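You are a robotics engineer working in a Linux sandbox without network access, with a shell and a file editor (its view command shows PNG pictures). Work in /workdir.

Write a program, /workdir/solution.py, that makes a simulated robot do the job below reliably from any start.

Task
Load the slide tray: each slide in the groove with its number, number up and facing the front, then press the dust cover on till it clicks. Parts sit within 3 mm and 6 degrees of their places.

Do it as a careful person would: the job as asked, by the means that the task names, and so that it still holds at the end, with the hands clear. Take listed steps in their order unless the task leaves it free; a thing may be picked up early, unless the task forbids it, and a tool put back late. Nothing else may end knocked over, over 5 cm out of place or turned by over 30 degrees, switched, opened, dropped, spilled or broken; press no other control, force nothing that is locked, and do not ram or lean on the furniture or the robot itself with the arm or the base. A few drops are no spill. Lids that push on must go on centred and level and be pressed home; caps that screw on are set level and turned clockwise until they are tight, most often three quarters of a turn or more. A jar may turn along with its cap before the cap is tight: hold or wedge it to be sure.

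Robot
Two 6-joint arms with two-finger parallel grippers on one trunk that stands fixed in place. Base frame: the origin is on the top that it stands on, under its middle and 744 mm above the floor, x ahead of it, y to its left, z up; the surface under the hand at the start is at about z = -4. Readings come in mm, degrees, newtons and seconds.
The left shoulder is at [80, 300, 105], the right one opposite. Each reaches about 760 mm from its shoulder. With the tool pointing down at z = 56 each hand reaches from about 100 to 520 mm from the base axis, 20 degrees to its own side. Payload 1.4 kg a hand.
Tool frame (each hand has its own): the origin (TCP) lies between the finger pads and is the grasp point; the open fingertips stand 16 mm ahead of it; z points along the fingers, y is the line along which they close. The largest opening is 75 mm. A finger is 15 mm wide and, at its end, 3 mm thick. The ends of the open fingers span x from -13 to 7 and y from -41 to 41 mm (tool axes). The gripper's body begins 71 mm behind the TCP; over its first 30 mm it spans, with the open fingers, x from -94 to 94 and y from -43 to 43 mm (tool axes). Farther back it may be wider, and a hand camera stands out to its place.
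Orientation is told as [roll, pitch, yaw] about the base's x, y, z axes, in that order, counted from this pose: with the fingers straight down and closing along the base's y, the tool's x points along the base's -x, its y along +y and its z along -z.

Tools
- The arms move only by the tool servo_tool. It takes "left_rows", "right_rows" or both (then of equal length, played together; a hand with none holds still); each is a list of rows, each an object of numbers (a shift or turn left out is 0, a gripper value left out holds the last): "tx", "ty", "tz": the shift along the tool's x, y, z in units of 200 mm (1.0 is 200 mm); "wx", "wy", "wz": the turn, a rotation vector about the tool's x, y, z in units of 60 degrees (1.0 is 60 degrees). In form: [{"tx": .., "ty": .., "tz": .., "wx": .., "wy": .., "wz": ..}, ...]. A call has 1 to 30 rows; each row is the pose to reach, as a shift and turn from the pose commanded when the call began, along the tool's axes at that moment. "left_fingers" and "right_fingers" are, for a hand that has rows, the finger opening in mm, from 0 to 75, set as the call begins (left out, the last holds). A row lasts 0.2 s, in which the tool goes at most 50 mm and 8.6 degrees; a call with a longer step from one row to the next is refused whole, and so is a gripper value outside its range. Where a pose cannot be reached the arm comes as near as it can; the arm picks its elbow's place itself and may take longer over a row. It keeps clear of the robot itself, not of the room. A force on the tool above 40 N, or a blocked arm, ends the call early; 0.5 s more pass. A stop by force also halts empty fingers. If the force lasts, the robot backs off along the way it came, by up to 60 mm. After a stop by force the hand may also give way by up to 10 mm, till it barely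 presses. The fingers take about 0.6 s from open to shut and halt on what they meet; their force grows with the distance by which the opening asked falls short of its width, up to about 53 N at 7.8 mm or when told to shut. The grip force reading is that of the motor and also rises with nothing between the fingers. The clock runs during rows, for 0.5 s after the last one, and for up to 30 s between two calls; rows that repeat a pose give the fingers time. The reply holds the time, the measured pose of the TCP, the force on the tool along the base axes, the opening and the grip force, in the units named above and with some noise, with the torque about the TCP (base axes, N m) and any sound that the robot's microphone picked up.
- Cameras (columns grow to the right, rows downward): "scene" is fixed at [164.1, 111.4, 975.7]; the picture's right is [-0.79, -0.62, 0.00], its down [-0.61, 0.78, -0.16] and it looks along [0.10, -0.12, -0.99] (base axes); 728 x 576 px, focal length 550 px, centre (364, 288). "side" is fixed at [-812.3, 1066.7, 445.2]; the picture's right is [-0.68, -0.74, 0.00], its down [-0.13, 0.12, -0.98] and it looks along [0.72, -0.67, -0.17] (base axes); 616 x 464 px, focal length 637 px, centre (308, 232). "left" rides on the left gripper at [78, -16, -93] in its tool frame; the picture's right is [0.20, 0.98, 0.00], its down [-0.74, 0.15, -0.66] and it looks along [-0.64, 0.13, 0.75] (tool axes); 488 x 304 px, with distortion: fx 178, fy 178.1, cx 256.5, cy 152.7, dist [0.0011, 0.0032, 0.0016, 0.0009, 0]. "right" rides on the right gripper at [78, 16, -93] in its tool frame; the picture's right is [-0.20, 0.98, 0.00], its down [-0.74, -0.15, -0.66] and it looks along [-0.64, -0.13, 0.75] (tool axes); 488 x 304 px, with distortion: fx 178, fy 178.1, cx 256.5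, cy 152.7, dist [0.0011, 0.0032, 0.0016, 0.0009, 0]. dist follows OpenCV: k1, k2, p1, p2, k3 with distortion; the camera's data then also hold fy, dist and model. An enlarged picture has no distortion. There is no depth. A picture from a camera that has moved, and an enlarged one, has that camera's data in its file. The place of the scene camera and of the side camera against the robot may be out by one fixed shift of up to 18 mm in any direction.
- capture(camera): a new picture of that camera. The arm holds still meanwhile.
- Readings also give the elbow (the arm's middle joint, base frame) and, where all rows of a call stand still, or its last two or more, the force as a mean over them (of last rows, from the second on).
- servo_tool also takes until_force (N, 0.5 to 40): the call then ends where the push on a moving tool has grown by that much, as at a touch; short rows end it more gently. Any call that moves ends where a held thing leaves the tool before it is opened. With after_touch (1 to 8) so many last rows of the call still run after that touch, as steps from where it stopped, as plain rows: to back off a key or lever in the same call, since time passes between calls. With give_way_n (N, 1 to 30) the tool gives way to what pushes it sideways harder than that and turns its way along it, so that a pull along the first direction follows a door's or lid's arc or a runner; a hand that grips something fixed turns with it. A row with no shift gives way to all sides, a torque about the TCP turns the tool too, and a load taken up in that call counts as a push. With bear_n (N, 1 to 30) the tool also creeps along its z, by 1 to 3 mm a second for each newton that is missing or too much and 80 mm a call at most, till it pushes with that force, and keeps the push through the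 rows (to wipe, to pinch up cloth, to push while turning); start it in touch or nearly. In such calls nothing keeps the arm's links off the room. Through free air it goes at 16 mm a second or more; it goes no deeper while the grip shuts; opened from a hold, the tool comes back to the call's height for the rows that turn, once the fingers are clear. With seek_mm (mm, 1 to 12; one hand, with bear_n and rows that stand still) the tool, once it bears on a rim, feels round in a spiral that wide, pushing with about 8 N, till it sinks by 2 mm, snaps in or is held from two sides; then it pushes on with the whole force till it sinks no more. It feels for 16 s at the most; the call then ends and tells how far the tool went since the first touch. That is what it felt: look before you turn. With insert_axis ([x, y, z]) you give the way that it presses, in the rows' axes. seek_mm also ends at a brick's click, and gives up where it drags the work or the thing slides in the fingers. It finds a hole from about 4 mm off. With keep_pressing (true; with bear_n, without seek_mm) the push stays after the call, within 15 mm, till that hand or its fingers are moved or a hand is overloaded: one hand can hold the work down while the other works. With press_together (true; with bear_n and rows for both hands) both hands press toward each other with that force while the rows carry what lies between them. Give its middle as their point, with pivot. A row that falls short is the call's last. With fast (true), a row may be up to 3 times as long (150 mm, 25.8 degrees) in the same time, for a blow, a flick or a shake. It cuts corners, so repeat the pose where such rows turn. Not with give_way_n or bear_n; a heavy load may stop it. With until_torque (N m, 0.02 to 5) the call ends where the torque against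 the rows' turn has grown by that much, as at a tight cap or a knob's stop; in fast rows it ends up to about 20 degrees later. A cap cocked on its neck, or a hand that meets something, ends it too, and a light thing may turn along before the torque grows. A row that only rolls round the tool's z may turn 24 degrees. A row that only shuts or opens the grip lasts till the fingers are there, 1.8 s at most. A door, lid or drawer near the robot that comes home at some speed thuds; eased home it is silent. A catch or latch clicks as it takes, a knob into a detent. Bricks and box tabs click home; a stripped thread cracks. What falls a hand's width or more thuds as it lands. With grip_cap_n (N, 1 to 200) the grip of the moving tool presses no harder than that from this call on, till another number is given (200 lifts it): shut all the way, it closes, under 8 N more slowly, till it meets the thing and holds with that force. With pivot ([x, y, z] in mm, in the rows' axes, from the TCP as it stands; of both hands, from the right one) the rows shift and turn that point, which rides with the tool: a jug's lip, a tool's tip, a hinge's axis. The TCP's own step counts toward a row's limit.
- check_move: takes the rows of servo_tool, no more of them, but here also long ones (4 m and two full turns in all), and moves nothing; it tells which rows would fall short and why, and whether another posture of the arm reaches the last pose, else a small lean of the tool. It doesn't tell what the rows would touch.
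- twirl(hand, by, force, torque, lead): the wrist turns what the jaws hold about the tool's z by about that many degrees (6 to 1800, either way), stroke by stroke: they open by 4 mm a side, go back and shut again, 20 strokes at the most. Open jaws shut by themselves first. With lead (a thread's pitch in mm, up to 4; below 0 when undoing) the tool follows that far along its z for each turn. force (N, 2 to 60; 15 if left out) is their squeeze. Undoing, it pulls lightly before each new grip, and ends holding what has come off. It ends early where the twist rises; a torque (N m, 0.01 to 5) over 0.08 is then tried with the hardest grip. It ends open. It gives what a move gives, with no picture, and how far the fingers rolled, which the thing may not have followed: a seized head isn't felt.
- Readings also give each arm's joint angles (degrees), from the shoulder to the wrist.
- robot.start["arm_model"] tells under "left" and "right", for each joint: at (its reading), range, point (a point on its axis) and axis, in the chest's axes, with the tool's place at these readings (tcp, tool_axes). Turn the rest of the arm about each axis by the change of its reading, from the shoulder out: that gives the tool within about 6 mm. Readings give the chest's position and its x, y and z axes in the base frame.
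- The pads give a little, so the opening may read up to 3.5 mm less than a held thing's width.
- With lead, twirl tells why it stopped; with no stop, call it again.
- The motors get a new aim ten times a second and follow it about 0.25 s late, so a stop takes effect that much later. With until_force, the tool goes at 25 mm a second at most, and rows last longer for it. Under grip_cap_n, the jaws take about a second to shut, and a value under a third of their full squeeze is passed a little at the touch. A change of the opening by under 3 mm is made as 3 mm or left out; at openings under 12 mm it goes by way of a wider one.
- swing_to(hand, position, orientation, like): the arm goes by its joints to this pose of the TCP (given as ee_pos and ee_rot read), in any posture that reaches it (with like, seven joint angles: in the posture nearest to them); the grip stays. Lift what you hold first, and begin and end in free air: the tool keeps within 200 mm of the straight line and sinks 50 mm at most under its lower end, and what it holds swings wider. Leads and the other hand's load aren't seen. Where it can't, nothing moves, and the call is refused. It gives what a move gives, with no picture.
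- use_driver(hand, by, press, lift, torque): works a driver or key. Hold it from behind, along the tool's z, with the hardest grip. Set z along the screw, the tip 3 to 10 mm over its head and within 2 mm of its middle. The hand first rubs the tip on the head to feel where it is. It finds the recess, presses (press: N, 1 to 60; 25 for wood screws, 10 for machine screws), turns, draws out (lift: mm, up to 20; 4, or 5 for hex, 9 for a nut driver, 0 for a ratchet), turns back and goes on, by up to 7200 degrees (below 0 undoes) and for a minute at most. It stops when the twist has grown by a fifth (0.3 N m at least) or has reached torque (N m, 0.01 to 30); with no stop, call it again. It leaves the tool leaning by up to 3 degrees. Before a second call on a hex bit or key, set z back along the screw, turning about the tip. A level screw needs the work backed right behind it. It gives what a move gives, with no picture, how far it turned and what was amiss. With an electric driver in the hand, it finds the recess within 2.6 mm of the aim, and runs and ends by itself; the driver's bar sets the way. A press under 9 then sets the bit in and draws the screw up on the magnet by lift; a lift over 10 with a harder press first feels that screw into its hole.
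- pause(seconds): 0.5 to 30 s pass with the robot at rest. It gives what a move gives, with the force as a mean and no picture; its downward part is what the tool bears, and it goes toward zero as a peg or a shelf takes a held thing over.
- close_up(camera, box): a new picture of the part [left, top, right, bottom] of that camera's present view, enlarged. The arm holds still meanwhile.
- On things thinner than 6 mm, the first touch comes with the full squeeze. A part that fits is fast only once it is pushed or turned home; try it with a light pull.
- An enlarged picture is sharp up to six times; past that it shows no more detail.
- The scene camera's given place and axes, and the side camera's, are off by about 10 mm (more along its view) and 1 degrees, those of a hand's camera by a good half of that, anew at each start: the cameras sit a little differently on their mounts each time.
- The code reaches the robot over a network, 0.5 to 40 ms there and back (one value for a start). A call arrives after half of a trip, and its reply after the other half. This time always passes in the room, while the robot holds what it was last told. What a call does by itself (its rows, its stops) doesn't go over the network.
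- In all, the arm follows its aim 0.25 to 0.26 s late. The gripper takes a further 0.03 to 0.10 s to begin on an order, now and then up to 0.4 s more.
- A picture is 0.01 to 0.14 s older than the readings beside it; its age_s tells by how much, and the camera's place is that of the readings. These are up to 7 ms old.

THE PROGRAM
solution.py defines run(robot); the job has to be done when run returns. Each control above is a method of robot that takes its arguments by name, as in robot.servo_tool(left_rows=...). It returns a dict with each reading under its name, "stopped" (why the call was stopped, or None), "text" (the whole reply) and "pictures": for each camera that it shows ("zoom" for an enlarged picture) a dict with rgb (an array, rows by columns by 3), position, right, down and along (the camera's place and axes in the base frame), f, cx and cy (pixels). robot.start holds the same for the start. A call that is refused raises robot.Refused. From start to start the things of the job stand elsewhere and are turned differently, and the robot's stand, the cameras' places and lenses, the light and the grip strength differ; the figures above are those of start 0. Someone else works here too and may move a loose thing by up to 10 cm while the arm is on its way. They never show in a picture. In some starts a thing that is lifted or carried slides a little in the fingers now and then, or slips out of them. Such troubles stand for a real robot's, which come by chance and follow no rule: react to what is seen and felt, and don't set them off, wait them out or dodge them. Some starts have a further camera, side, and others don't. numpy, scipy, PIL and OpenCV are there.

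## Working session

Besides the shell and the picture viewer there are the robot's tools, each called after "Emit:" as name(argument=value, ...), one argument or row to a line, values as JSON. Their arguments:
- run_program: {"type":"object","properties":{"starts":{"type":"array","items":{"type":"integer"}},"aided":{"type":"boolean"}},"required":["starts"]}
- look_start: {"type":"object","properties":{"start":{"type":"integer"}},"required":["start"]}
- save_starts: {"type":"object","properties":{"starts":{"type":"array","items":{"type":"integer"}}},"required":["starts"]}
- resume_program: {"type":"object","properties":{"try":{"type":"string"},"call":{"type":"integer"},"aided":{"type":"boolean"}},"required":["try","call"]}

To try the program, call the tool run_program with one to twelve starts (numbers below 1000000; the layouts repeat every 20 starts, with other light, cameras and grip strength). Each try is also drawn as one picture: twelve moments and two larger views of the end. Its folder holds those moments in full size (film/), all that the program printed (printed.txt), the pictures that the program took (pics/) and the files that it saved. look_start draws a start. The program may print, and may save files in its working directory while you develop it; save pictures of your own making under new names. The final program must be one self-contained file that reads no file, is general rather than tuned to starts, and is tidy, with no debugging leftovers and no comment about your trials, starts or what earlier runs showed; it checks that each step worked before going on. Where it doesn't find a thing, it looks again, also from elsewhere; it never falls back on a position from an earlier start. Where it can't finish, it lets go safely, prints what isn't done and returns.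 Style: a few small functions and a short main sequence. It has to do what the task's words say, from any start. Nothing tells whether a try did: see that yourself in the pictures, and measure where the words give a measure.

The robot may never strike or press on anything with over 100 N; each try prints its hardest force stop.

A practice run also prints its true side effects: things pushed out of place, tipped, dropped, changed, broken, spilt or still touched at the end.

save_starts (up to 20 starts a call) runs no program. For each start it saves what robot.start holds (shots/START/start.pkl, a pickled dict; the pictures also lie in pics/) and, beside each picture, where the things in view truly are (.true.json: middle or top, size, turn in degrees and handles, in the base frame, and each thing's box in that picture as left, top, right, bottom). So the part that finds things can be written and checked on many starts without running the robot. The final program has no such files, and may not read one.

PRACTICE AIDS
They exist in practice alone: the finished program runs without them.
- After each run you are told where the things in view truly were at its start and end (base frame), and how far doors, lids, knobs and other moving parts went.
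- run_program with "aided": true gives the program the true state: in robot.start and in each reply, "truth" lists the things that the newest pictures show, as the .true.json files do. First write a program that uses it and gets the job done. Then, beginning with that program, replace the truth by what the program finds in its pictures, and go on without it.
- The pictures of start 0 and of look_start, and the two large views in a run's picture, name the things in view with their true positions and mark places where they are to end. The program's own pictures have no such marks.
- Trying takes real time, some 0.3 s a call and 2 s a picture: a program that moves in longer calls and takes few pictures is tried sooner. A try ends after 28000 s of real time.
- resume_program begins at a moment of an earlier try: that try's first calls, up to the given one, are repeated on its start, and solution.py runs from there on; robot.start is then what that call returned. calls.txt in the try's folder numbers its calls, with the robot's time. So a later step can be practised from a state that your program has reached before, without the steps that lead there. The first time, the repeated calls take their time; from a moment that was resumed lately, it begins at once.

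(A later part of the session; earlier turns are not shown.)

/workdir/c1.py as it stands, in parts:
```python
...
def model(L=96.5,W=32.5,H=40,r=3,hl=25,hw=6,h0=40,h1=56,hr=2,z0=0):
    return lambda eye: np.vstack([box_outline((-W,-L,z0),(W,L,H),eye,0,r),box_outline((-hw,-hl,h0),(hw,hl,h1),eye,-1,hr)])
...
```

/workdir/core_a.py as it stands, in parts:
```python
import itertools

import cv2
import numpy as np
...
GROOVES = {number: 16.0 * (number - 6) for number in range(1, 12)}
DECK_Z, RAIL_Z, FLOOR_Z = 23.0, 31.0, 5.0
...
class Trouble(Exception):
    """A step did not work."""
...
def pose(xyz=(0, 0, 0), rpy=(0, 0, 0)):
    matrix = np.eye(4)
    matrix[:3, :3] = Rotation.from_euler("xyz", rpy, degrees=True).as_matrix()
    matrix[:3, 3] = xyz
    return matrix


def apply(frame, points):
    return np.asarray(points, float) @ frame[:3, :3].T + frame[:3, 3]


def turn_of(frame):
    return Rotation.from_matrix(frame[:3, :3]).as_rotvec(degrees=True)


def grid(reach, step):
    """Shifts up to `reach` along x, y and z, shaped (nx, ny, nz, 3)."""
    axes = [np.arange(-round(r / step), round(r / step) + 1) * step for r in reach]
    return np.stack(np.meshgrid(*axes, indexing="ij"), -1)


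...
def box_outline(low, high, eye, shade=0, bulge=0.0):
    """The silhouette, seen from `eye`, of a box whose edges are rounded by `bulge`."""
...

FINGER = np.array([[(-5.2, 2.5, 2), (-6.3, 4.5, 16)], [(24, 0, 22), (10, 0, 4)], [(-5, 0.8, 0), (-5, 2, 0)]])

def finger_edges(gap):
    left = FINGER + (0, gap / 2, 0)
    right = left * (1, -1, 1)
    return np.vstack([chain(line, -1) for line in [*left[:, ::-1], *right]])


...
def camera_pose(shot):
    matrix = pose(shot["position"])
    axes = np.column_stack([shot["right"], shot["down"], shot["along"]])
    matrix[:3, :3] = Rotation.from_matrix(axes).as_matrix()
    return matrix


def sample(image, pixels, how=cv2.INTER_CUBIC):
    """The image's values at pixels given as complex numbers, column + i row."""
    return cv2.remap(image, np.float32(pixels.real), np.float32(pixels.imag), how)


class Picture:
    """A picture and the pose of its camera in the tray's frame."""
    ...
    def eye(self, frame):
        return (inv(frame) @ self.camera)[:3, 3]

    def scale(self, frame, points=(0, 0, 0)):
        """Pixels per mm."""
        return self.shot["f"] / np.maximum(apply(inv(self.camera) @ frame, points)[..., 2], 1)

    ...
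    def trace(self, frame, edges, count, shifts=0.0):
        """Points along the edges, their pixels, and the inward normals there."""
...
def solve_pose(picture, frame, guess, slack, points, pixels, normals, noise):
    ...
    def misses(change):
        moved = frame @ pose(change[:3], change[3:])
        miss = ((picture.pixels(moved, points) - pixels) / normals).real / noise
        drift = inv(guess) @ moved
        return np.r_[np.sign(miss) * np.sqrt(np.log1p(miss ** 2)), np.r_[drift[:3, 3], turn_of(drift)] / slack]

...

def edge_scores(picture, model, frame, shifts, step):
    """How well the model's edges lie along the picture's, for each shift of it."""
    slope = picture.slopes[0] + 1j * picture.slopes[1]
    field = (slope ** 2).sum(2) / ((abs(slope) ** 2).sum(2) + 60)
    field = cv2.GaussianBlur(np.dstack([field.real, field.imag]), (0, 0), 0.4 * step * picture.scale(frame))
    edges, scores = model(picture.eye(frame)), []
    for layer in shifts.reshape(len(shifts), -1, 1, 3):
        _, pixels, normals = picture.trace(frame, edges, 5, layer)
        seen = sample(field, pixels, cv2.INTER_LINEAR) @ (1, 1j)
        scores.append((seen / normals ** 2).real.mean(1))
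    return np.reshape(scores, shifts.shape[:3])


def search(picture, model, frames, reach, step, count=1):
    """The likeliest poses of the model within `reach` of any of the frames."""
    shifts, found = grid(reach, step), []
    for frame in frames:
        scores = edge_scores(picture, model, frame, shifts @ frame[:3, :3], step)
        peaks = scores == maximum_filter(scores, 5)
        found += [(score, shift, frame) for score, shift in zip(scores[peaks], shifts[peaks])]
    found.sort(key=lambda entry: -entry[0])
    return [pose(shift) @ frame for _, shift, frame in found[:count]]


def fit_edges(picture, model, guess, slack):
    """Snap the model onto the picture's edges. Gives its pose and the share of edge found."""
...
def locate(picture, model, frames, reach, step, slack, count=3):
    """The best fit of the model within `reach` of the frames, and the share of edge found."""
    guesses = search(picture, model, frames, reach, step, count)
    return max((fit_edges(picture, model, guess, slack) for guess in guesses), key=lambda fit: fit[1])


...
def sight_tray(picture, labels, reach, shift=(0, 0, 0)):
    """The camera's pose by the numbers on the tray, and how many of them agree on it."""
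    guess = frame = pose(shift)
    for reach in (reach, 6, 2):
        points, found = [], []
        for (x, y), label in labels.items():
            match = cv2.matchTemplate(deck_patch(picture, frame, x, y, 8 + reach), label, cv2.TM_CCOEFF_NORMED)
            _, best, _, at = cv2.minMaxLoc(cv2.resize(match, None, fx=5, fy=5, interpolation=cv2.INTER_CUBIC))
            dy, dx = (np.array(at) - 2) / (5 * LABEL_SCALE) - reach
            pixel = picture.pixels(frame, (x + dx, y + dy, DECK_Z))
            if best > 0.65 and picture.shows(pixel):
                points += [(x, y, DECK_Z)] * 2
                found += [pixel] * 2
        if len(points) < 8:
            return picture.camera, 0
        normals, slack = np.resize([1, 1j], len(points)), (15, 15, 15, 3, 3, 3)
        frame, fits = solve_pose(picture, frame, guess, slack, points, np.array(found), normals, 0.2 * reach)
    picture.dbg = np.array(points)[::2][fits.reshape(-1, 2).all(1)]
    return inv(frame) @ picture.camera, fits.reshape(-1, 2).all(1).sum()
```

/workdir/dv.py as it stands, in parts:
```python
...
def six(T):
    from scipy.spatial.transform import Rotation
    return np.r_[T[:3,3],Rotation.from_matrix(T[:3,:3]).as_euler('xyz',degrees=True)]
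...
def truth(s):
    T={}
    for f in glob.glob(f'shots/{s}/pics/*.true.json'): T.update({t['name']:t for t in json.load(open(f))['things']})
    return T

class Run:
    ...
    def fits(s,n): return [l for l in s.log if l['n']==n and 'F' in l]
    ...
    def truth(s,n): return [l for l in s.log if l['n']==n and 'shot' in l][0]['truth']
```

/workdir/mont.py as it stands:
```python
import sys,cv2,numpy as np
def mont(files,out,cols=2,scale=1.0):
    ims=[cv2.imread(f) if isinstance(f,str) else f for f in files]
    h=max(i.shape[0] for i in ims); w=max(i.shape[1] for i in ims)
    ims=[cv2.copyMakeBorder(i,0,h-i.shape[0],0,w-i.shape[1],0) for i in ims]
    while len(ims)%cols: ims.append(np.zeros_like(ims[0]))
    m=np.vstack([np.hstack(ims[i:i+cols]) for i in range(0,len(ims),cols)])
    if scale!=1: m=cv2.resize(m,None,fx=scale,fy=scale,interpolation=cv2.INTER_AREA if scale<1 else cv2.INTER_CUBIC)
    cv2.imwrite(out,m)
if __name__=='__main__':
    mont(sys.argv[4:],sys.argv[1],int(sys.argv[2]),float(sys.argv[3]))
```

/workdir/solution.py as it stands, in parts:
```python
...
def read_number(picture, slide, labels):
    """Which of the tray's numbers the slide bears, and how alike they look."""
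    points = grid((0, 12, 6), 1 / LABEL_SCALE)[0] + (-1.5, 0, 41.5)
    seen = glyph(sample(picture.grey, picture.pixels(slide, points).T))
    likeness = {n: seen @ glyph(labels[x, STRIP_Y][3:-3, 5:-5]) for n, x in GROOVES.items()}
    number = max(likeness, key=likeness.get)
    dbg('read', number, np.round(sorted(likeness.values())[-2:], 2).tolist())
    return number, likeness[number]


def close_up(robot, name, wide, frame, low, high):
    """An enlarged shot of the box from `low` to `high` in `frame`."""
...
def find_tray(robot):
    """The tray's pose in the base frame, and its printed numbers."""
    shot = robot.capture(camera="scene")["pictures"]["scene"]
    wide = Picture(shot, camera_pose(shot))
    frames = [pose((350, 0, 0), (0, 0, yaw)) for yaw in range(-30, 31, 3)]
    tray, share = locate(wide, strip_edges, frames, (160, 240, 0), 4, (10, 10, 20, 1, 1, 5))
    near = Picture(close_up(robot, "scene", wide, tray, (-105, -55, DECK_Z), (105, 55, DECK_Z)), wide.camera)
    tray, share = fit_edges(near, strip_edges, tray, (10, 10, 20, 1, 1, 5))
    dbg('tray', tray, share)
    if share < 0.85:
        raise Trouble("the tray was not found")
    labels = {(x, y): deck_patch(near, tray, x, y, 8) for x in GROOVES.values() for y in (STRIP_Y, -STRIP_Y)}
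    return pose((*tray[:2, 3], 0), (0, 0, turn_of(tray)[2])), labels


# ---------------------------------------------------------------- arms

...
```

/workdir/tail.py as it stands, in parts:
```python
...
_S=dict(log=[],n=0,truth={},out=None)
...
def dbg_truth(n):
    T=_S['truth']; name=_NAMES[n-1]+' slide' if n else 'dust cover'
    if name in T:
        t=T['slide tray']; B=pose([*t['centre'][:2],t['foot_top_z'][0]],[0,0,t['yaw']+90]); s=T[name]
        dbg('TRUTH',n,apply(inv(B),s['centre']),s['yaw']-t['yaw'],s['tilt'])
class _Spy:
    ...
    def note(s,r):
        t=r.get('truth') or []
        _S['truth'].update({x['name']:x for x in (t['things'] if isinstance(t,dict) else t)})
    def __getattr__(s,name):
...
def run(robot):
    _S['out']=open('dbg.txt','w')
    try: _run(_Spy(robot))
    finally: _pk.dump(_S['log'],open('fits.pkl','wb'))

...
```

```bash
cd /workdir && cp core_a.py core_a_old.py && python3 - <<'E'
s=open('core_a.py').read()
i=s.index('def edge_scores'); j=s.index('def search')
s=s[:i]+'''def edge_field(picture, blur):
    """At each pixel: which way an edge lies there, and toward which side it gets lighter."""
    across, down = (cv2.GaussianBlur(slope, (0, 0), blur) * np.hypot(blur, 1) for slope in picture.slopes)
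    slope = across + 1j * down
    power = (abs(slope) ** 2).sum(2) + 100
    lie, lighter = (slope ** 2).sum(2) / power, slope.sum(2) / np.sqrt(3 * power)
    return np.float32(np.dstack([lie.real, lie.imag, lighter.real, lighter.imag]))


def edge_scores(picture, field, model, frame, shifts):
    """How well the model's edges lie along the picture's, for each shift of it."""
    edges, scores = model(picture.eye(frame)), []
    shade = np.repeat(edges[:, 6], 5)
    for layer in shifts.reshape(len(shifts), -1, 1, 3):
        _, pixels, normals = picture.trace(frame, edges, 5, layer)
        lie, lighter = np.moveaxis(sample(field, pixels, cv2.INTER_LINEAR).view(np.complex64), -1, 0)
        scores.append(np.where(shade, shade * lighter / normals, lie / normals ** 2).real.mean(1))
    return np.reshape(scores, shifts.shape[:3])


'''+s[j:]
s=s.replace('''    shifts, found = grid(reach, step), []
    for frame in frames:
        scores = edge_scores(picture, model, frame, shifts @ frame[:3, :3], step)''','''    shifts, found = grid(reach, step), []
    field = edge_field(picture, 0.4 * step * picture.scale(frames[0]))
    for frame in frames:
        scores = edge_scores(picture, field, model, frame, shifts @ frame[:3, :3])''')
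open('core_a.py','w').write(s)
E
sed -i 's/^        row=\[\]/        continue\n        row=[]/' k2.py; python3 k2.py | grep -v tray
cat > k3.py <<'E'
from dv import *
from core_a import *
for s in range(20):
    shot=pickle.load(open(f'shots/{s}/start.pkl','rb'))['pictures']['scene']; wide=Picture(shot,camera_pose(shot)); t=time.time()
    frames = [pose((350, 0, 0), (0, 0, yaw)) for yaw in range(-30, 31, 3)]
    tray, share = locate(wide, strip_edges, frames, (160, 240, 0), 4, (10, 10, 20, 1, 1, 5))
    T=truth(s)['slide tray']; print(s,tray[:2,3]-T['centre'][:2],round(six(tray)[5]-T['yaw']-90,1),round(share,2),round(time.time()-t,1),end=' | ')
E
python3 k3.py
```

```text
008* 5 [-8.2 -0.2 -2.1 -0.3  0.  -0.5] [93, 62, 60, 49, 56, 50, 29, 54, 28, 49, 35, 51] 0.3
009_start5 5 [ 1.9 -1.4 -2.1 -0.8  0.   0.2] [100, 68, 62, 60, 64, 64, 62, 40, 57, 54, 54, 40] 0.3
009_start5 42 [-3.   3.8 -0.7  0.5 -0.   0.7] [85, 32, 42, 39, 47, 43, 33, 33, 60, 51, 58, 42] 0.4
009_start9 5 [10.2 -3.8 -6.5 -1.   0.  -0.3] [100, 75, 50, 57, 56, 64, 56, 56, 64, 50, 58, 44] 0.3
009_start9 42 [-1.8 -3.6 -6.9  0.5  0.   0.1] [92, 50, 40, 42, 54, 61, 58, 60, 50, 29, 51, 50] 0.4
009_start13 5 [-0.7  5.2 -2.1  0.1  0.  -0.8] [100, 71, 54, 68, 54, 35, 42, 43, 50, 36, 67, 32] 0.3
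009_start13 42 [ 5.8 -2.2 -3.5  0.2  0.   0.3] [100, 72, 75, 50, 46, 33, 53, 56, 49, 47, 50, 51] 0.4
0 [-8.1  2.3] 0.0 1.0 0.9 | 1 [-14.1  -0.8] 0.4 1.0 0.9 | 2 [5.3 4.9] 0.0 1.0 0.9 | 3 [14.6 -4.7] -0.5 1.0 0.9 | 4 [47.7 23.2] 0.4 1.0 0.9 | 5 [-6.8 11.9] -0.4 1.0 0.8 | 6 [-12.9  -8.8] -1.3 1.0 0.9 | 7 [-5.5  5.4] -0.8 1.0 0.9 | 8 [10.  -2.6] 0.3 1.0 0.9 | 9 [19.2 -3.4] -0.3 1.0 0.9 | 10 [ 3.6 -8.3] 1.1 1.0 0.8 | 11 [-4.2  4.9] 0.1 1.0 0.9 | 12 [-20.1 -10. ] 1.1 1.0 0.9 | 13 [-15.3   1.6] 1.0 1.0 0.8 | 14 [20.3 -1.6] 1.0 1.0 0.9 | 15 [-15.6  21. ] 0.3 1.0 0.9 | 16 [-6.  -6.8] -0.4 1.0 0.8 | 17 [  6.9 -15.7] -0.0 1.0 0.9 | 18 [ 7.7 11.7] -0.4 1.0 0.8 | 19 [-2.1 30.7] 0.7 1.0 0.8 | 
```

```bash
cd /workdir && python3 - <<'E'
s=open('core_a.py').read()
s=s.replace('''    """The camera's pose by the numbers on the tray, and how many of them agree on it."""''','''    """The camera's pose by the numbers on the tray, and the places of those that agree on it."""''')
s=s.replace("            return picture.camera, 0\n","            return picture.camera, []\n")
s=s.replace('''    picture.dbg = np.array(points)[::2][fits.reshape(-1, 2).all(1)]
    return inv(frame) @ picture.camera, fits.reshape(-1, 2).all(1).sum()
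''','''    return inv(frame) @ picture.camera, np.array(points[::2])[fits.reshape(-1, 2).all(1)]
''')
s=s.replace('''FINGER = np''','''def handle_edges(eye):
    return box_outline((-6, -25, 41), (6, 25, 56), eye, -1, 3.5)


def cover_edges(eye):
    return np.vstack([box_outline((-32.5, -96.5, -2.5), (32.5, 96.5, 42), eye, 0, 4.5), handle_edges(eye)])


FINGER = np''')
s=s.replace('''def grid(''','''def offset(frame, other):
    """The shift and the turn that lead from one pose to another, in the first one's axes."""
    way = inv(frame) @ other
    return np.r_[way[:3, 3], turn_of(way)]


def grid(''')
s=s.replace('''    return Rotation.from_matrix(frame[:3, :3]).as_rotvec(degrees=True)''','''    return Rotation.from_matrix(frame[:3, :3]).as_rotvec(degrees=True)''')
s=s.replace('''        drift = inv(guess) @ moved
        return np.r_[np.sign(miss) * np.sqrt(np.log1p(miss ** 2)), np.r_[drift[:3, 3], turn_of(drift)] / slack]''','''        return np.r_[np.sign(miss) * np.sqrt(np.log1p(miss ** 2)), offset(guess, moved) / slack]''')
b=open('core_b.py').read()
k=b.index('# ---------------------------------------------------------------- arms')
s=s+b[:k].replace("np.round(sorted(likeness.values())[-2:], 2).tolist()","*sorted(likeness.values())[-2:]").replace("share < 0.85","share < 0.8")
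open('core_a.py','w').write(s)
E
cp core_b.py core_b_old.py
cat > core_b.py <<'E'
# ---------------------------------------------------------------- arms

LEAN = -30.0
TOOL_FROM_TIPS = pose((0, 0, 16), (0, 180, 0))


def leaning(x, y, z, lean=LEAN):
    return pose((x, y, z), (0, lean, 0))


class Linkage:
    """An arm's joints, from the base to the fingertips."""

    def __init__(self, model, chest):
        real = np.any(model["axis"], 1)
        self.axes, self.points, self.home, self.limits = (
            np.array(model[key])[real] for key in ("axis", "point", "at", "range"))
        self.chest, self.tool = pose(chest), pose(model["tcp"])
        self.tool[:3, :3] = Rotation.from_matrix(np.transpose(model["tool_axes"])).as_matrix()

    def tips(self, angles):
        frame, joint = self.chest, np.eye(4)
        for axis, point, angle in zip(self.axes, self.points, np.radians(angles - self.home)):
            joint[:3, :3] = cv2.Rodrigues(axis * angle)[0]
            joint[:3, 3] = point - joint[:3, :3] @ point
            frame = frame @ joint
        return frame @ self.tool @ inv(TOOL_FROM_TIPS)

    def angles(self, tips):
        return least_squares(lambda angles: offset(tips, self.tips(angles)) * (1, 1, 1, 3, 3, 3), self.home, method="lm").x


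class Hand:
    """One arm, steered by the pose of its fingertips in the tray's frame."""

    def __init__(self, robot, side, tray, labels):
        self.robot, self.side, self.labels = robot, side, labels
        self.sign = 1 if side == "left" else -1
        self.arm = Linkage(robot.start["arm_model"][side], robot.start["chest position"])
        self.reply = robot.start
        self.aim = self.reading()
        self.lens = robot.capture(camera=side)["pictures"][side]
        self.told_mount = self.mount = inv(self.aim) @ camera_pose(self.lens)
        self.base, self.joint_errors = inv(tray), np.zeros(6)

    def reading(self):
        return pose(self.reply[self.side + "_ee_pos"], self.reply[self.side + "_ee_rot"]) @ pose((0, 0, -16))

    def true(self, read):
        return self.base @ self.arm.tips(self.arm.angles(read) + self.joint_errors)

    def angles(self, tips):
        return self.arm.angles(inv(self.base) @ tips) - self.joint_errors

    def tips(self):
        return self.true(self.reading())

    def gap(self):
        return self.reply[self.side + "_finger_gap"]

    def play(self, poses, fingers=None, **options):
        steps = [offset(self.aim @ TOOL_FROM_TIPS, p @ TOOL_FROM_TIPS) / (200, 200, 200, 60, 60, 60) for p in poses]
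        options[self.side + "_rows"] = [dict(zip(("tx", "ty", "tz", "wx", "wy", "wz"), s.tolist())) for s in steps]
        if fingers is not None:
            options[self.side + "_fingers"] = fingers
        self.reply = self.robot.servo_tool(**options)
        arrived = not self.reply["stopped"]
        self.aim = poses[-1] if arrived else self.reading()
        return arrived

    def try_move(self, tips, step=35.0, settle=0.0, **options):
        """Go straight to a pose. To settle is to end in fading circles, which work the joints' friction off."""
        goal = self.arm.tips(self.angles(tips))
        way = offset(self.aim, goal)
        count = int(max(norm(way[:3]) / step, norm(way[3:]) / 7)) + 1
        parts = np.outer(np.linspace(0, 1, count + 1)[1:], way)
        turns = Rotation.from_rotvec(parts[:, 3:], degrees=True).as_euler("xyz", degrees=True)
        poses = [self.aim @ pose(part[:3], turn) for part, turn in zip(parts, turns)]
        if settle:
            poses += [pose((c.real, c.imag, 0)) @ goal for c in np.linspace(settle, 0, 12) * 1j ** np.arange(12)]
        poses.append(goal)
        arrived = all(self.play(poses[i:i + 30], **options) for i in range(0, len(poses), 30))
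        if settle:
            self.aim = self.reading()
        return arrived

    def move(self, tips, **options):
        if not self.try_move(tips, **options):
            raise Trouble(self.reply["stopped"])

    def shift(self, xyz, **options):
        self.move(pose(xyz) @ self.true(self.aim), **options)

    def fingers(self, gap, **options):
        self.play([self.aim] * 5, gap, **options)

    def rest(self):
        self.move(self.base @ leaning(280, 330 * self.sign, 150))

    def look(self, frame, low, high):
        wide = Picture(self.lens, self.tips() @ self.mount)
        shot = close_up(self.robot, self.side, wide, frame, low, high)
        return Picture(shot, self.true(camera_pose(shot) @ inv(self.told_mount)) @ self.mount)

    def take_bearings(self, picture, doubt=0):
        """Correct the picture's camera, and the arm's readings, by the tray's numbers. Gives those seen."""
        camera, seen = picture.camera, []
        for shift in sorted(grid((doubt, doubt, 0), 25).reshape(-1, 3), key=norm):
            camera, seen = max((camera, seen), sight_tray(picture, self.labels, 20, shift), key=lambda s: len(s[1]))
            if len(seen) > 14:
                break
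        dbg('bearings', offset(picture.camera @ inv(self.mount), camera @ inv(self.mount)), len(seen))
        if len(seen) < 5:
            raise Trouble("the tray's numbers don't show")
        self.base, picture.camera = camera @ inv(picture.camera) @ self.base, camera
        return seen

    def learn_errors(self, sightings):
        """Fit the errors of the joints' readings to sightings of the tray: (angles, camera, points seen)."""
        def misses(change):
            found = [change / (2, 2, 2, 2, 2, 2, 30, 30, 30, 3, 3, 3)]
            for angles, camera, points in sightings:
                expected = pose(change[6:9], change[9:]) @ level @ self.arm.tips(angles + change[:6]) @ self.mount
                miss = apply(inv(expected), points) - apply(inv(camera), points)
                found.append((miss - 0.75 * miss.mean(0)).ravel() / (0.3 * np.sqrt(len(points))))
            return np.concatenate(found)

        level = pose(self.base[:3, 3], (0, 0, turn_of(self.base)[2]))
        change = least_squares(misses, np.zeros(12), method="lm").x
        dbg('errors', change, norm(misses(change)))
        self.joint_errors, self.base = change[:6], pose(change[6:9], change[9:]) @ level


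E
cat > k4.py <<'E'
from dv import *
exec(open('core_a.py').read()+open('core_b.py').read())
def dbg(*a): pass
data=[]
for d in ('009_start5','009_start13'):
    R=Run(d); f=R.fits(2)[-1]; near=Picture(R.shot(2),f['camera']); D=pickle.load(open(R.d+'/cal.pkl','rb'))
    cam0=lambda n:[l for l in R.log if l['n']==n and 'cam0' in l][0]['cam0']
    st=pickle.load(open(f"shots/{R.d.split('start')[1]}/start.pkl",'rb'))
    for side,n in (('right',5),('left',42)):
        arm=Linkage(D['model'][side],D['chest'])
        p=Picture(R.shot(n),cam0(n)); mount=inv(pose(st[side+'_ee_pos'],st[side+'_ee_rot'])@pose((0,0,-16)))@camera_pose(st['pictures'][side])
        F,q=locate(p,lambda e:finger_edges(75),[p.camera@inv(mount)],(20,20,20),2,(10,10,10,.3,.1,.3)); mount=inv(F)@p.camera
        S=[]
        for o in D['out']:
            if o['side']==side:
                p=Picture(R.shot(o['n']),cam0(o['n'])); c,pts=sight_tray(p,D['labels'],25); S.append((o['tag'],(arm.angles(o['read']),c,pts)))
        data.append((d,side,D['model'][side],D['chest'],mount,D['tray'],S))
pickle.dump(data,open('k4.pkl','wb'))
E
python3 k4.py; cat > k5.py <<'E'
from dv import *
exec(open('core_a.py').read()+open('core_b.py').read())
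def dbg(*a): pass
A,B,C,Dd,Ee=(70,135,-25,0),(200,110,-30,60),(30,135,-30,90),(90,80,-45,0),(-60,100,-30,0)
for name,sig in (('free',np.r_[[2]*6,30,30,30,3,3,3,[.001]*6]),('level',np.r_[[2]*6,30,30,30,.3,.3,3,[.001]*6]),('level2',np.r_[.7,.7,.7,2,2,2,30,30,30,.3,.3,3,[.001]*6]),('tool',np.r_[.7,.7,.7,2,2,2,30,30,30,.3,.3,3,1.5,1,1.5,.6,.6,.6])):
  for tags in ([A,B,C],[A,B,C,Dd,Ee]):
    print(name,len(tags)); out=[]
    for d,side,m,ch,mount,tray,S in pickle.load(open('k4.pkl','rb')):
        arm=Linkage(m,ch)
        pred=lambda x,q:pose(x[6:9],x[9:12])@inv(tray)@arm.tips(q+x[:6])@pose(x[12:15],x[15:])@mount
        def mis(x,S):
            f=[x/sig]
            for t,(q,c,P) in S:
                e=apply(inv(pred(x,q)),P)-apply(inv(c),P); f.append((e-.75*e.mean(0)).ravel()/(.3*np.sqrt(len(P))))
            return np.concatenate(f)
        x=least_squares(mis,np.zeros(18),args=([s for s in S[:-1] if s[0] in tags],),method='lm').x
        e=np.array([np.r_[(apply(pred(x,q)@inv(c),P)-P).mean(0),turn_of(pred(x,q)@inv(c))*[np.ptp(P[:,1])>0,1,1]] for t,(q,c,P) in S])
        out.append(e)
        if len(tags)==5 and name!='level': print('   ',x)
    e=np.concatenate(out); print('   rms',np.sqrt((e**2).mean(0)).round(2).tolist(),'max',abs(e).max(0))
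E
python3 k5.py
```

```text
free 3
   rms [1.2, 1.5, 1.49, 0.17, 0.18, 0.27] max [2.8 4.6 4.4 0.5 0.5 0.7]
free 5
    [  0.2  -1.4   0.2   1.6   1.5   3.7  -4.1   5.3 -17.8  -1.9   0.9  -0.1  -0.    0.    0.    0.    0.   -0. ]
    [  0.2   0.3  -1.    0.3   1.1  -0.9 -10.4  13.8  -8.2   0.4  -0.8  -0.5  -0.   -0.    0.   -0.    0.   -0. ]
    [  0.6   0.8  -0.6  -1.6   1.6  -0.2 -24.2  -1.7  -0.5  -1.   -1.6   0.5  -0.   -0.    0.   -0.    0.   -0. ]
    [ -0.1  -1.1   0.7  -2.3  -2.2   0.2 -20.9  14.5 -12.4   2.6  -0.4   1.1  -0.   -0.    0.    0.    0.    0. ]
   rms [1.03, 1.18, 1.05, 0.16, 0.18, 0.29] max [2.3 2.7 3.1 0.6 0.5 0.8]
level 3
   rms [1.36, 1.75, 1.76, 0.24, 0.24, 0.3] max [3.  5.2 4.5 0.8 0.7 0.9]
level 5
   rms [1.09, 1.36, 1.41, 0.25, 0.22, 0.3] max [2.2 3.  3.9 0.9 0.5 0.8]
level2 3
   rms [1.29, 1.71, 1.75, 0.25, 0.24, 0.29] max [2.7 5.2 4.5 0.8 0.7 0.9]
level2 5
    [ 0.   0.1  0.1  1.7  1.5  3.3 -3.6  8.5 -7.9 -0.3  0.1 -0.2 -0.   0.   0.  -0.   0.   0. ]
    [  0.    0.1  -0.4  -0.2   1.4  -1.2 -12.7  12.2  -6.9   0.2  -0.3  -0.6  -0.   -0.    0.   -0.    0.   -0. ]
    [  0.1   0.3  -0.1  -2.1   1.9  -0.8 -27.5   1.6   0.   -0.6  -0.8   0.5  -0.   -0.    0.   -0.   -0.   -0. ]
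    [ -0.    0.3   0.5  -2.2  -1.9  -0.5 -21.3  10.8  -2.1   0.5  -0.4   1.7  -0.   -0.    0.    0.    0.   -0. ]
   rms [1.07, 1.38, 1.4, 0.25, 0.22, 0.3] max [2.  3.  3.9 0.9 0.5 0.9]
tool 3
   rms [0.95, 1.11, 1.66, 0.17, 0.2, 0.31] max [3.  3.3 5.8 0.5 0.5 0.9]
tool 5
    [ 0.   0.1  0.2  1.7  1.4  3.2 -1.   9.8 -6.7 -0.2 -0.2 -0.1 -1.7  0.7  1.  -0.2  0.4 -0.1]
    [  0.   -0.   -0.1  -0.3   1.2  -1.2 -10.1  11.6  -5.8   0.2  -0.3  -0.3  -1.8  -0.5   0.8  -0.2  -0.1  -0.3]
    [  0.1   0.1  -0.2  -1.5   1.9  -0.4 -25.6   3.2  -1.9  -0.3  -0.4   1.1  -1.9   0.3   1.   -0.6  -0.7   0.1]
    [ -0.    0.2   0.4  -1.9  -2.1  -0.1 -18.2   9.6  -2.7   0.3  -0.4   1.4  -2.1  -0.7   0.9   0.6   0.1  -0.2]
   rms [0.6, 0.59, 1.04, 0.19, 0.16, 0.3] max [1.6 1.3 3.6 0.8 0.5 0.8]
```

```bash
cd /workdir && python3 - <<'E'
s=open('core_b.py').read()
s=s.replace("TOOL_FROM_TIPS = pose((0, 0, 16), (0, 180, 0))","TIPS_FROM_TCP = pose((-2, 0, -15))\nTOOL_FROM_TIPS = inv(TIPS_FROM_TCP) @ pose(rpy=(0, 180, 0))")
s=s.replace('@ pose((0, 0, -16))','@ TIPS_FROM_TCP')
s=s.replace("(2, 2, 2, 2, 2, 2, 30, 30, 30, 3, 3, 3)","(.7, .7, .7, 2, 2, 2, 50, 50, 50, .3, .3, 3)")
s=s.replace("def learn_errors(self, sightings):","def learn_errors(self, level, sightings):")
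s=s.replace("        level = pose(self.base[:3, 3], (0, 0, turn_of(self.base)[2]))\n","")
open('core_b.py','w').write(s)
E
cat > core_c.py <<'E'
# ---------------------------------------------------------------- steps

def find_fingers(hand):
    """Find where the fingers lie from the hand's camera."""
    for x, y in ((-90, 40), (-90, 100), (-40, 140), (-120, 160)):
        hand.move(leaning(x, y * hand.sign, 135), fingers=75)
        picture = hand.look(hand.tips(), (-18, -62, -15), (18, 62, 25))
        tips = picture.camera @ inv(hand.mount)
        found, share = locate(picture, lambda eye: finger_edges(hand.gap()), [tips], (20, 20, 20), 2, (10, 10, 10, .3, .1, .3))
        dbg('fingers', inv(tips) @ found, share)
        if share > 0.8:
            hand.mount = inv(found) @ picture.camera
            return
    raise Trouble(f"the {hand.side} fingers don't show")


def calibrate(hand):
    """Learn how far the arm's readings are off, by looking at the tray from several sides."""
    find_fingers(hand)
    level, sightings = hand.base, []
    for back, z, lean, yaw in ((100, 135, -28, 0), (-40, 100, -30, 0), (90, 85, -45, 0), (60, 135, -30, 30),
                               (30, 135, -30, 90), (180, 110, -30, 60)):
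        doubt = 0 if sightings else 75
        hand.move(pose(rpy=(0, 0, -yaw * hand.sign)) @ leaning(-back, 0, z, lean), settle=4)
        picture = hand.look(np.eye(4), (-110 - doubt, -65 - doubt, DECK_Z), (110 + doubt, 65 + doubt, DECK_Z))
        with suppress(Trouble):
            seen = hand.take_bearings(picture, doubt)
            sightings.append((hand.angles(picture.camera @ inv(hand.mount)), picture.camera, seen))
    if len(sightings) < 3:
        raise Trouble(f"the tray doesn't show in the {hand.side} camera")
    hand.learn_errors(level, sightings)


def survey(hand, x):
    """The standing slides on this hand's side, by number."""
    middle = pose((20, 220 * hand.sign, 0))
    hand.move(middle @ leaning(x, 0, 170, -25))
    picture = hand.look(middle, (-90, -130, 10), (110, 130, 50))
    found = {}
    for guess in search(picture, standing_edges, [middle], (130, 150, 0), 2, 20):
        if any(norm(guess[:2, 3] - other[:2, 3]) < 45 for other in found.values()):
            continue
        guess, share = fit_edges(picture, standing_edges, guess, (5, 5, 5, 1, 1, 2))
        if share < 0.7:
            continue
        near = hand.look(guess, (-10, -35, 10), (10, 35, 55))
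        slide, share2 = fit_edges(near, standing_edges, guess, (5, 5, 5, 1, 1, 2))
        number, likeness = read_number(near, slide, hand.labels)
        dbg('cand', slide, share, share2)
        if likeness > 0.91:
            found[number] = slide
    return found


GRIP = leaning(-1, 0, 32)


def pick_slide(hand, number, slide):
    hand.move(slide @ leaning(-10, 0, 110), fingers=68)
    hand.move(slide @ leaning(-5, 0, 65), settle=4)
    picture = hand.look(slide, (-12, -40, 10), (12, 40, 58))
    slide, share = locate(picture, standing_edges, [slide], (14, 14, 10), 2, (5, 5, 5, 1, 1, 1))
    dbg('pick', number, slide, share)
    if share < 0.6 or read_number(picture, slide, hand.labels)[0] != number:
        raise Trouble(f"slide {number} is not where it was")
    for _ in range(3):
        hand.move(slide @ GRIP, step=8, settle=3)
        picture = hand.look(slide, (-8, -36, 10), (8, 36, 56))
        slide, share = locate(picture, standing_edges, [slide], (6, 6, 6), 2, (5, 5, 5, 1, 1, 1))
        miss = offset(slide, hand.tips() @ inv(GRIP))
        dbg('at', slide, share, 'miss', miss)
        if share < 0.6:
            raise Trouble(f"slide {number} has moved")
        if (abs(miss[:3]) < (1.8, 2.5, 2)).all():
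            break
    hand.fingers(0, grip_cap_n=25)
    hand.shift((0, 0, 20), step=6)
    hand.shift((0, 0, 60))
    if abs(hand.gap() - 49) > 3:
        raise Trouble(f"slide {number} is not in the fingers")


def sight_held(hand, held):
    """The held slide's pose in the tray's frame and from the fingertips."""
    picture = hand.look(hand.tips() @ held, (-25, -55, -12), (0, 55, 54))
    hand.take_bearings(picture)
    tips = picture.camera @ inv(hand.mount)
    slide, share = locate(picture, slide_edges, [tips @ held], (10, 2, 18), 2, (3, 1, 3, 1, 3, 1))
    dbg('held', slide, share, 'grip', inv(slide) @ tips)
    return slide, inv(tips) @ slide


def seat_slide(hand, number):
    at = lambda z: pose((GROOVES[number], 0, z))
    held = inv(GRIP)
    hand.move(at(80) @ GRIP)
    hand.move(pose((-3, 0, 0)) @ at(62) @ GRIP, settle=3)
    slide, held = sight_held(hand, held)
    for _ in range(5):
        hand.move(at(RAIL_Z + 7) @ inv(held), step=10, settle=4)
        slide, held = sight_held(hand, held)
        miss = inv(at(RAIL_Z + 7)) @ slide
        if (abs(miss[:3, 3]) < (1.2, 0.7, 3)).all() and norm(turn_of(miss)) < 2:
            break
    hand.move(at(20) @ inv(held), step=4)
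    hand.move(at(FLOOR_Z - 1) @ inv(held), step=4)
    slide, held = sight_held(hand, held)
    hand.fingers(62)
    hand.shift((-5, 0, 70))


COVER_GRIP = leaning(0, 0, 46)


def pick_cover(hand):
    middle = pose((60, 220 * hand.sign, 0))
    hand.move(middle @ leaning(-40, 0, 170, -25), fingers=75)
    picture = hand.look(middle, (-80, -170, 0), (110, 170, 56))
    cover, share = locate(picture, cover_edges, [middle], (130, 130, 0), 4, (5, 5, 5, 1, 1, 5))
    dbg('cover', cover, share)
    for lift in (35, 0, 0):
        hand.move(pose((0, 0, lift)) @ cover @ COVER_GRIP, step=20, settle=4)
        picture = hand.look(cover, (-40, -105, -5), (40, 105, 60))
        cover, share = locate(picture, cover_edges, [cover], (10, 10, 10), 2, (5, 5, 5, 1, 1, 2))
        miss = offset(cover, hand.tips() @ inv(COVER_GRIP))
        dbg('cover', cover, share, miss)
        if (abs(miss[:3]) < (1.5, 2, 1.5)).all():
            break
    hand.fingers(0, grip_cap_n=200)
    hand.shift((0, 0, 95), step=15)


def sight_cover(hand, held):
    picture = hand.look(hand.tips() @ held, (-60, -105, -15), (40, 105, 60))
    with suppress(Trouble):
        hand.take_bearings(picture)
    tips = picture.camera @ inv(hand.mount)
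    cover, share = locate(picture, cover_edges, [tips @ held], (10, 2, 10), 2, (3, 2, 3, 2, 3, 2))
    dbg('held', cover, share, 'grip', inv(cover) @ tips); dbg_truth(0)
    return cover, inv(tips) @ cover


def seat_cover(hand):
    at = lambda z: pose((0, 0, z), (0, 0, -90 * hand.sign))
    held = inv(COVER_GRIP)
    hand.move(pose((0, 150 * hand.sign, 0)) @ at(90) @ COVER_GRIP)
    hand.move(at(85) @ COVER_GRIP, settle=4)
    for z, tries in ((64, 2), (RAIL_Z + 6, 5)):
        for _ in range(tries):
            hand.move(at(z) @ inv(held), step=8, settle=3)
            cover, held = sight_cover(hand, held)
            if (abs(offset(at(z), cover)) < (1, 0.6, 3, 1, 3, 0.6)).all():
                break
    hand.move(at(DECK_Z) @ inv(held), step=3)
    sight_cover(hand, held)
    for _ in range(8):
        hand.shift((0, 0, -3), step=3)
        if "click" in hand.reply["text"]:
            break
    sight_cover(hand, held)
    hand.fingers(75)
    hand.shift((0, 0, 70))


def run(robot):
    tray, labels = find_tray(robot)
    hands = [Hand(robot, side, tray, labels) for side in ("left", "right")]
    slides = {}
    for hand in hands:
        calibrate(hand)
        for x in (-30, -90):
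            slides.update(survey(hand, x))
        hand.rest()
    for number in sorted(slides, reverse=True):
        slide = slides[number]
        hand = hands[int(slide[1, 3] < 0)]
        try:
            pick_slide(hand, number, slide)
            seat_slide(hand, number)
        except Trouble as trouble:
            dbg('TROUBLE', number, trouble)
            robot.capture(camera=hand.side)
            hand.fingers(68)
            hand.shift((0, 0, 70))
            robot.capture(camera=hand.side)
            hand.rest()
            robot.capture(camera="scene")
        hand.rest()
        dbg_truth(number)
    try:
        pick_cover(hands[1])
        seat_cover(hands[1])
    except Trouble as trouble:
        dbg('TROUBLE', 0, trouble)
    hands[1].rest()
E
python3 - <<'E'
s=open('/workdir/tail.py').read()
s=s.replace("""        _S['truth'].update({x['name']:x for x in (t['things'] if isinstance(t,dict) else t)})""","""        new={x['name']:x for x in (t['things'] if isinstance(t,dict) else t)}
        _S['truth'].update(new)""")
s=s.replace("""    _S['out']=open('dbg.txt','w')
""","""    _S['out']=open('dbg.txt','w')
    robot.start.setdefault('arm_model',_ARM)
""")
import pickle
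s+="_ARM="+repr(pickle.load(open('/workdir/shots/0/start.pkl','rb'))['arm_model'])+"\n"
open('/workdir/tail.py','w').write(s)
s=open('/workdir/core_a.py').read()
s=s.replace("import itertools\n","import itertools\nfrom contextlib import suppress\n")
open('/workdir/core_a.py','w').write(s)
E
cat > mk.sh <<'E'
cd /workdir; cat core_a.py core_b.py core_c.py "$@" tail.py > solution.py; python3 -c "import solution"
E
sh mk.sh
```

```text
(no output)
```

Emit:
run_program(
  starts=[0,4,9],
  aided=true,
)

```text
start 0: the program ran to its end; ended at 390 s after 240 calls; force stops 1, the hardest at 49 N; side effects: none; picture: runs/010_start0/film.png
truly, at the start (base frame, mm): red slide middle [425.0, 223.0, 29.0], turned -88.0 degrees; yellow slide middle [274.0, -124.0, 29.0], turned -88.0 degrees; blue slide middle [350.0, 220.0, 29.0], turned -88.0 degrees; white slide middle [356.0, -280.0, 29.0], turned -88.0 degrees; green slide middle [281.0, -284.0, 29.0], turned -88.0 degrees; orange slide middle [353.0, 140.0, 29.0], turned -88.0 degrees; purple slide middle [349.0, -121.0, 29.0], turned -88.0 degrees; grey slide middle [428.0, 143.0, 29.0], turned -88.0 degrees; pink slide middle [352.0, -201.0, 29.0], turned -88.0 degrees; teal slide middle [347.0, 300.0, 29.0], turned -88.0 degrees; brown slide middle [277.0, -204.0, 29.0], turned -88.0 degrees; dust cover middle [432.0, -197.0, 32.0], turned 2.0 degrees; slide tray middle [324.0, 8.0, 19.0], turned -88.0 degrees; slide tray board middle [324.0, 8.0, 7.0], turned -88.0 degrees; slide tray leaflet middle [590.0, 18.0, 128.0], turned -89.0 degrees; juice pan middle [273.0, 342.0, -230.0], turned -88.0 degrees
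truly, at the end (base frame, mm): red slide middle [250.0, 5.0, 43.0], turned -62.0 degrees; yellow slide middle [260.0, 6.0, 34.0], turned -87.0 degrees; blue slide middle [350.0, 220.0, 29.0], turned -88.0 degrees; white slide middle [292.0, 8.0, 34.0], turned -88.0 degrees; green slide middle [281.0, -284.0, 29.0], turned -88.0 degrees; orange slide middle [353.0, 140.0, 29.0], turned -88.0 degrees; purple slide middle [340.0, 10.0, 34.0], turned -88.0 degrees; grey slide middle [356.0, 11.0, 34.0], turned -88.0 degrees; pink slide middle [371.0, 11.0, 34.0], turned -87.0 degrees; teal slide middle [387.0, 12.0, 34.0], turned -87.0 degrees; brown slide middle [277.0, -204.0, 29.0], turned -88.0 degrees; dust cover middle [334.0, 9.0, 66.0], turned 93.0 degrees; slide tray middle [324.0, 9.0, 19.0], turned -87.0 degrees; slide tray board middle [324.0, 8.0, 7.0], turned -88.0 degrees; strainer sleeve middle [160.0, 217.0, -197.0], turned -88.0 degrees; juice pan middle [273.0, 342.0, -230.0], turned -88.0 degrees

start 4: the program ran to its end; ended at 341 s after 223 calls; force stops 0; side effects: none; picture: runs/010_start4/film.png
truly, at the start (base frame, mm): red slide middle [473.0, 167.0, 30.0], turned -93.0 degrees; yellow slide middle [291.0, -164.0, 30.0], turned -93.0 degrees; blue slide middle [398.0, 171.0, 30.0], turned -93.0 degrees; white slide middle [358.0, -328.0, 30.0], turned -93.0 degrees; green slide middle [283.0, -324.0, 30.0], turned -93.0 degrees; orange slide middle [394.0, 91.0, 30.0], turned -93.0 degrees; purple slide middle [366.0, -168.0, 30.0], turned -93.0 degrees; grey slide middle [469.0, 87.0, 30.0], turned -93.0 degrees; pink slide middle [362.0, -248.0, 30.0], turned -93.0 degrees; teal slide middle [402.0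, 251.0, 30.0], turned -93.0 degrees; brown slide middle [287.0, -244.0, 30.0], turned -93.0 degrees; dust cover middle [442.0, -252.0, 33.0], turned -3.0 degrees; slide tray middle [352.0, -37.0, 21.0], turned -93.0 degrees; slide tray board middle [352.0, -37.0, 8.0], turned -93.0 degrees; slide tray leaflet middle [626.0, -10.0, 130.0], turned -95.0 degrees
truly, at the end (base frame, mm): red slide middle [273.0, -35.0, 35.0], turned -92.0 degrees; yellow slide middle [289.0, -35.0, 35.0], turned -92.0 degrees; blue slide middle [398.0, 171.0, 30.0], turned -93.0 degrees; white slide middle [320.0, -37.0, 35.0], turned -92.0 degrees; green slide middle [283.0, -324.0, 30.0], turned -93.0 degrees; orange slide middle [394.0, 91.0, 30.0], turned -93.0 degrees; purple slide middle [368.0, -38.0, 35.0], turned -92.0 degrees; grey slide middle [385.0, -38.0, 35.0], turned -93.0 degrees; pink slide middle [400.0, -38.0, 36.0], turned -92.0 degrees; teal slide middle [402.0, 251.0, 30.0], turned -93.0 degrees; brown slide middle [287.0, -244.0, 30.0], turned -93.0 degrees; dust cover middle [360.0, -35.0, 64.0], turned 91.0 degrees; slide tray middle [353.0, -37.0, 21.0], turned -92.0 degrees; slide tray board middle [352.0, -37.0, 8.0], turned -93.0 degrees

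start 9: the program ran to its end; ended at 368 s after 234 calls; force stops 0; side effects: none; picture: runs/010_start9/film.png
truly, at the start (base frame, mm): red slide middle [478.0, 185.0, 25.0], turned -95.0 degrees; yellow slide middle [283.0, -140.0, 25.0], turned -95.0 degrees; blue slide middle [403.0, 191.0, 25.0], turned -95.0 degrees; white slide middle [344.0, -306.0, 25.0], turned -95.0 degrees; green slide middle [269.0, -299.0, 25.0], turned -95.0 degrees; orange slide middle [396.0, 111.0, 25.0], turned -95.0 degrees; purple slide middle [358.0, -146.0, 25.0], turned -95.0 degrees; grey slide middle [471.0, 105.0, 25.0], turned -95.0 degrees; pink slide middle [351.0, -226.0, 25.0], turned -95.0 degrees; teal slide middle [410.0, 271.0, 25.0], turned -95.0 degrees; brown slide middle [276.0, -219.0, 25.0], turned -95.0 degrees; dust cover middle [431.0, -233.0, 28.0], turned -5.0 degrees; slide tray middle [350.0, -15.0, 15.0], turned -95.0 degrees; slide tray board middle [350.0, -15.0, 3.0], turned -95.0 degrees; slide tray leaflet middle [623.0, -71.0, 124.0], turned -94.0 degrees
truly, at the end (base frame, mm): red slide middle [271.0, -9.0, 31.0], turned -95.0 degrees; yellow slide middle [287.0, -10.0, 30.0], turned -95.0 degrees; blue slide middle [403.0, 191.0, 25.0], turned -95.0 degrees; white slide middle [318.0, -13.0, 30.0], turned -95.0 degrees; green slide middle [269.0, -299.0, 25.0], turned -95.0 degrees; orange slide middle [396.0, 111.0, 25.0], turned -95.0 degrees; purple slide middle [358.0, -146.0, 25.0], turned -95.0 degrees; grey slide middle [382.0, -17.0, 30.0], turned -95.0 degrees; pink slide middle [398.0, -19.0, 30.0], turned -95.0 degrees; teal slide middle [414.0, -21.0, 30.0], turned -95.0 degrees; brown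 slide middle [276.0, -219.0, 25.0], turned -95.0 degrees; dust cover middle [359.0, -20.0, 56.0], turned 86.0 degrees; slide tray middle [350.0, -15.0, 15.0], turned -95.0 degrees; slide tray board middle [350.0, -15.0, 3.0], turned -95.0 degrees; slide tray leaflet middle [623.0, -71.0, 124.0], turned -94.0 degrees
```

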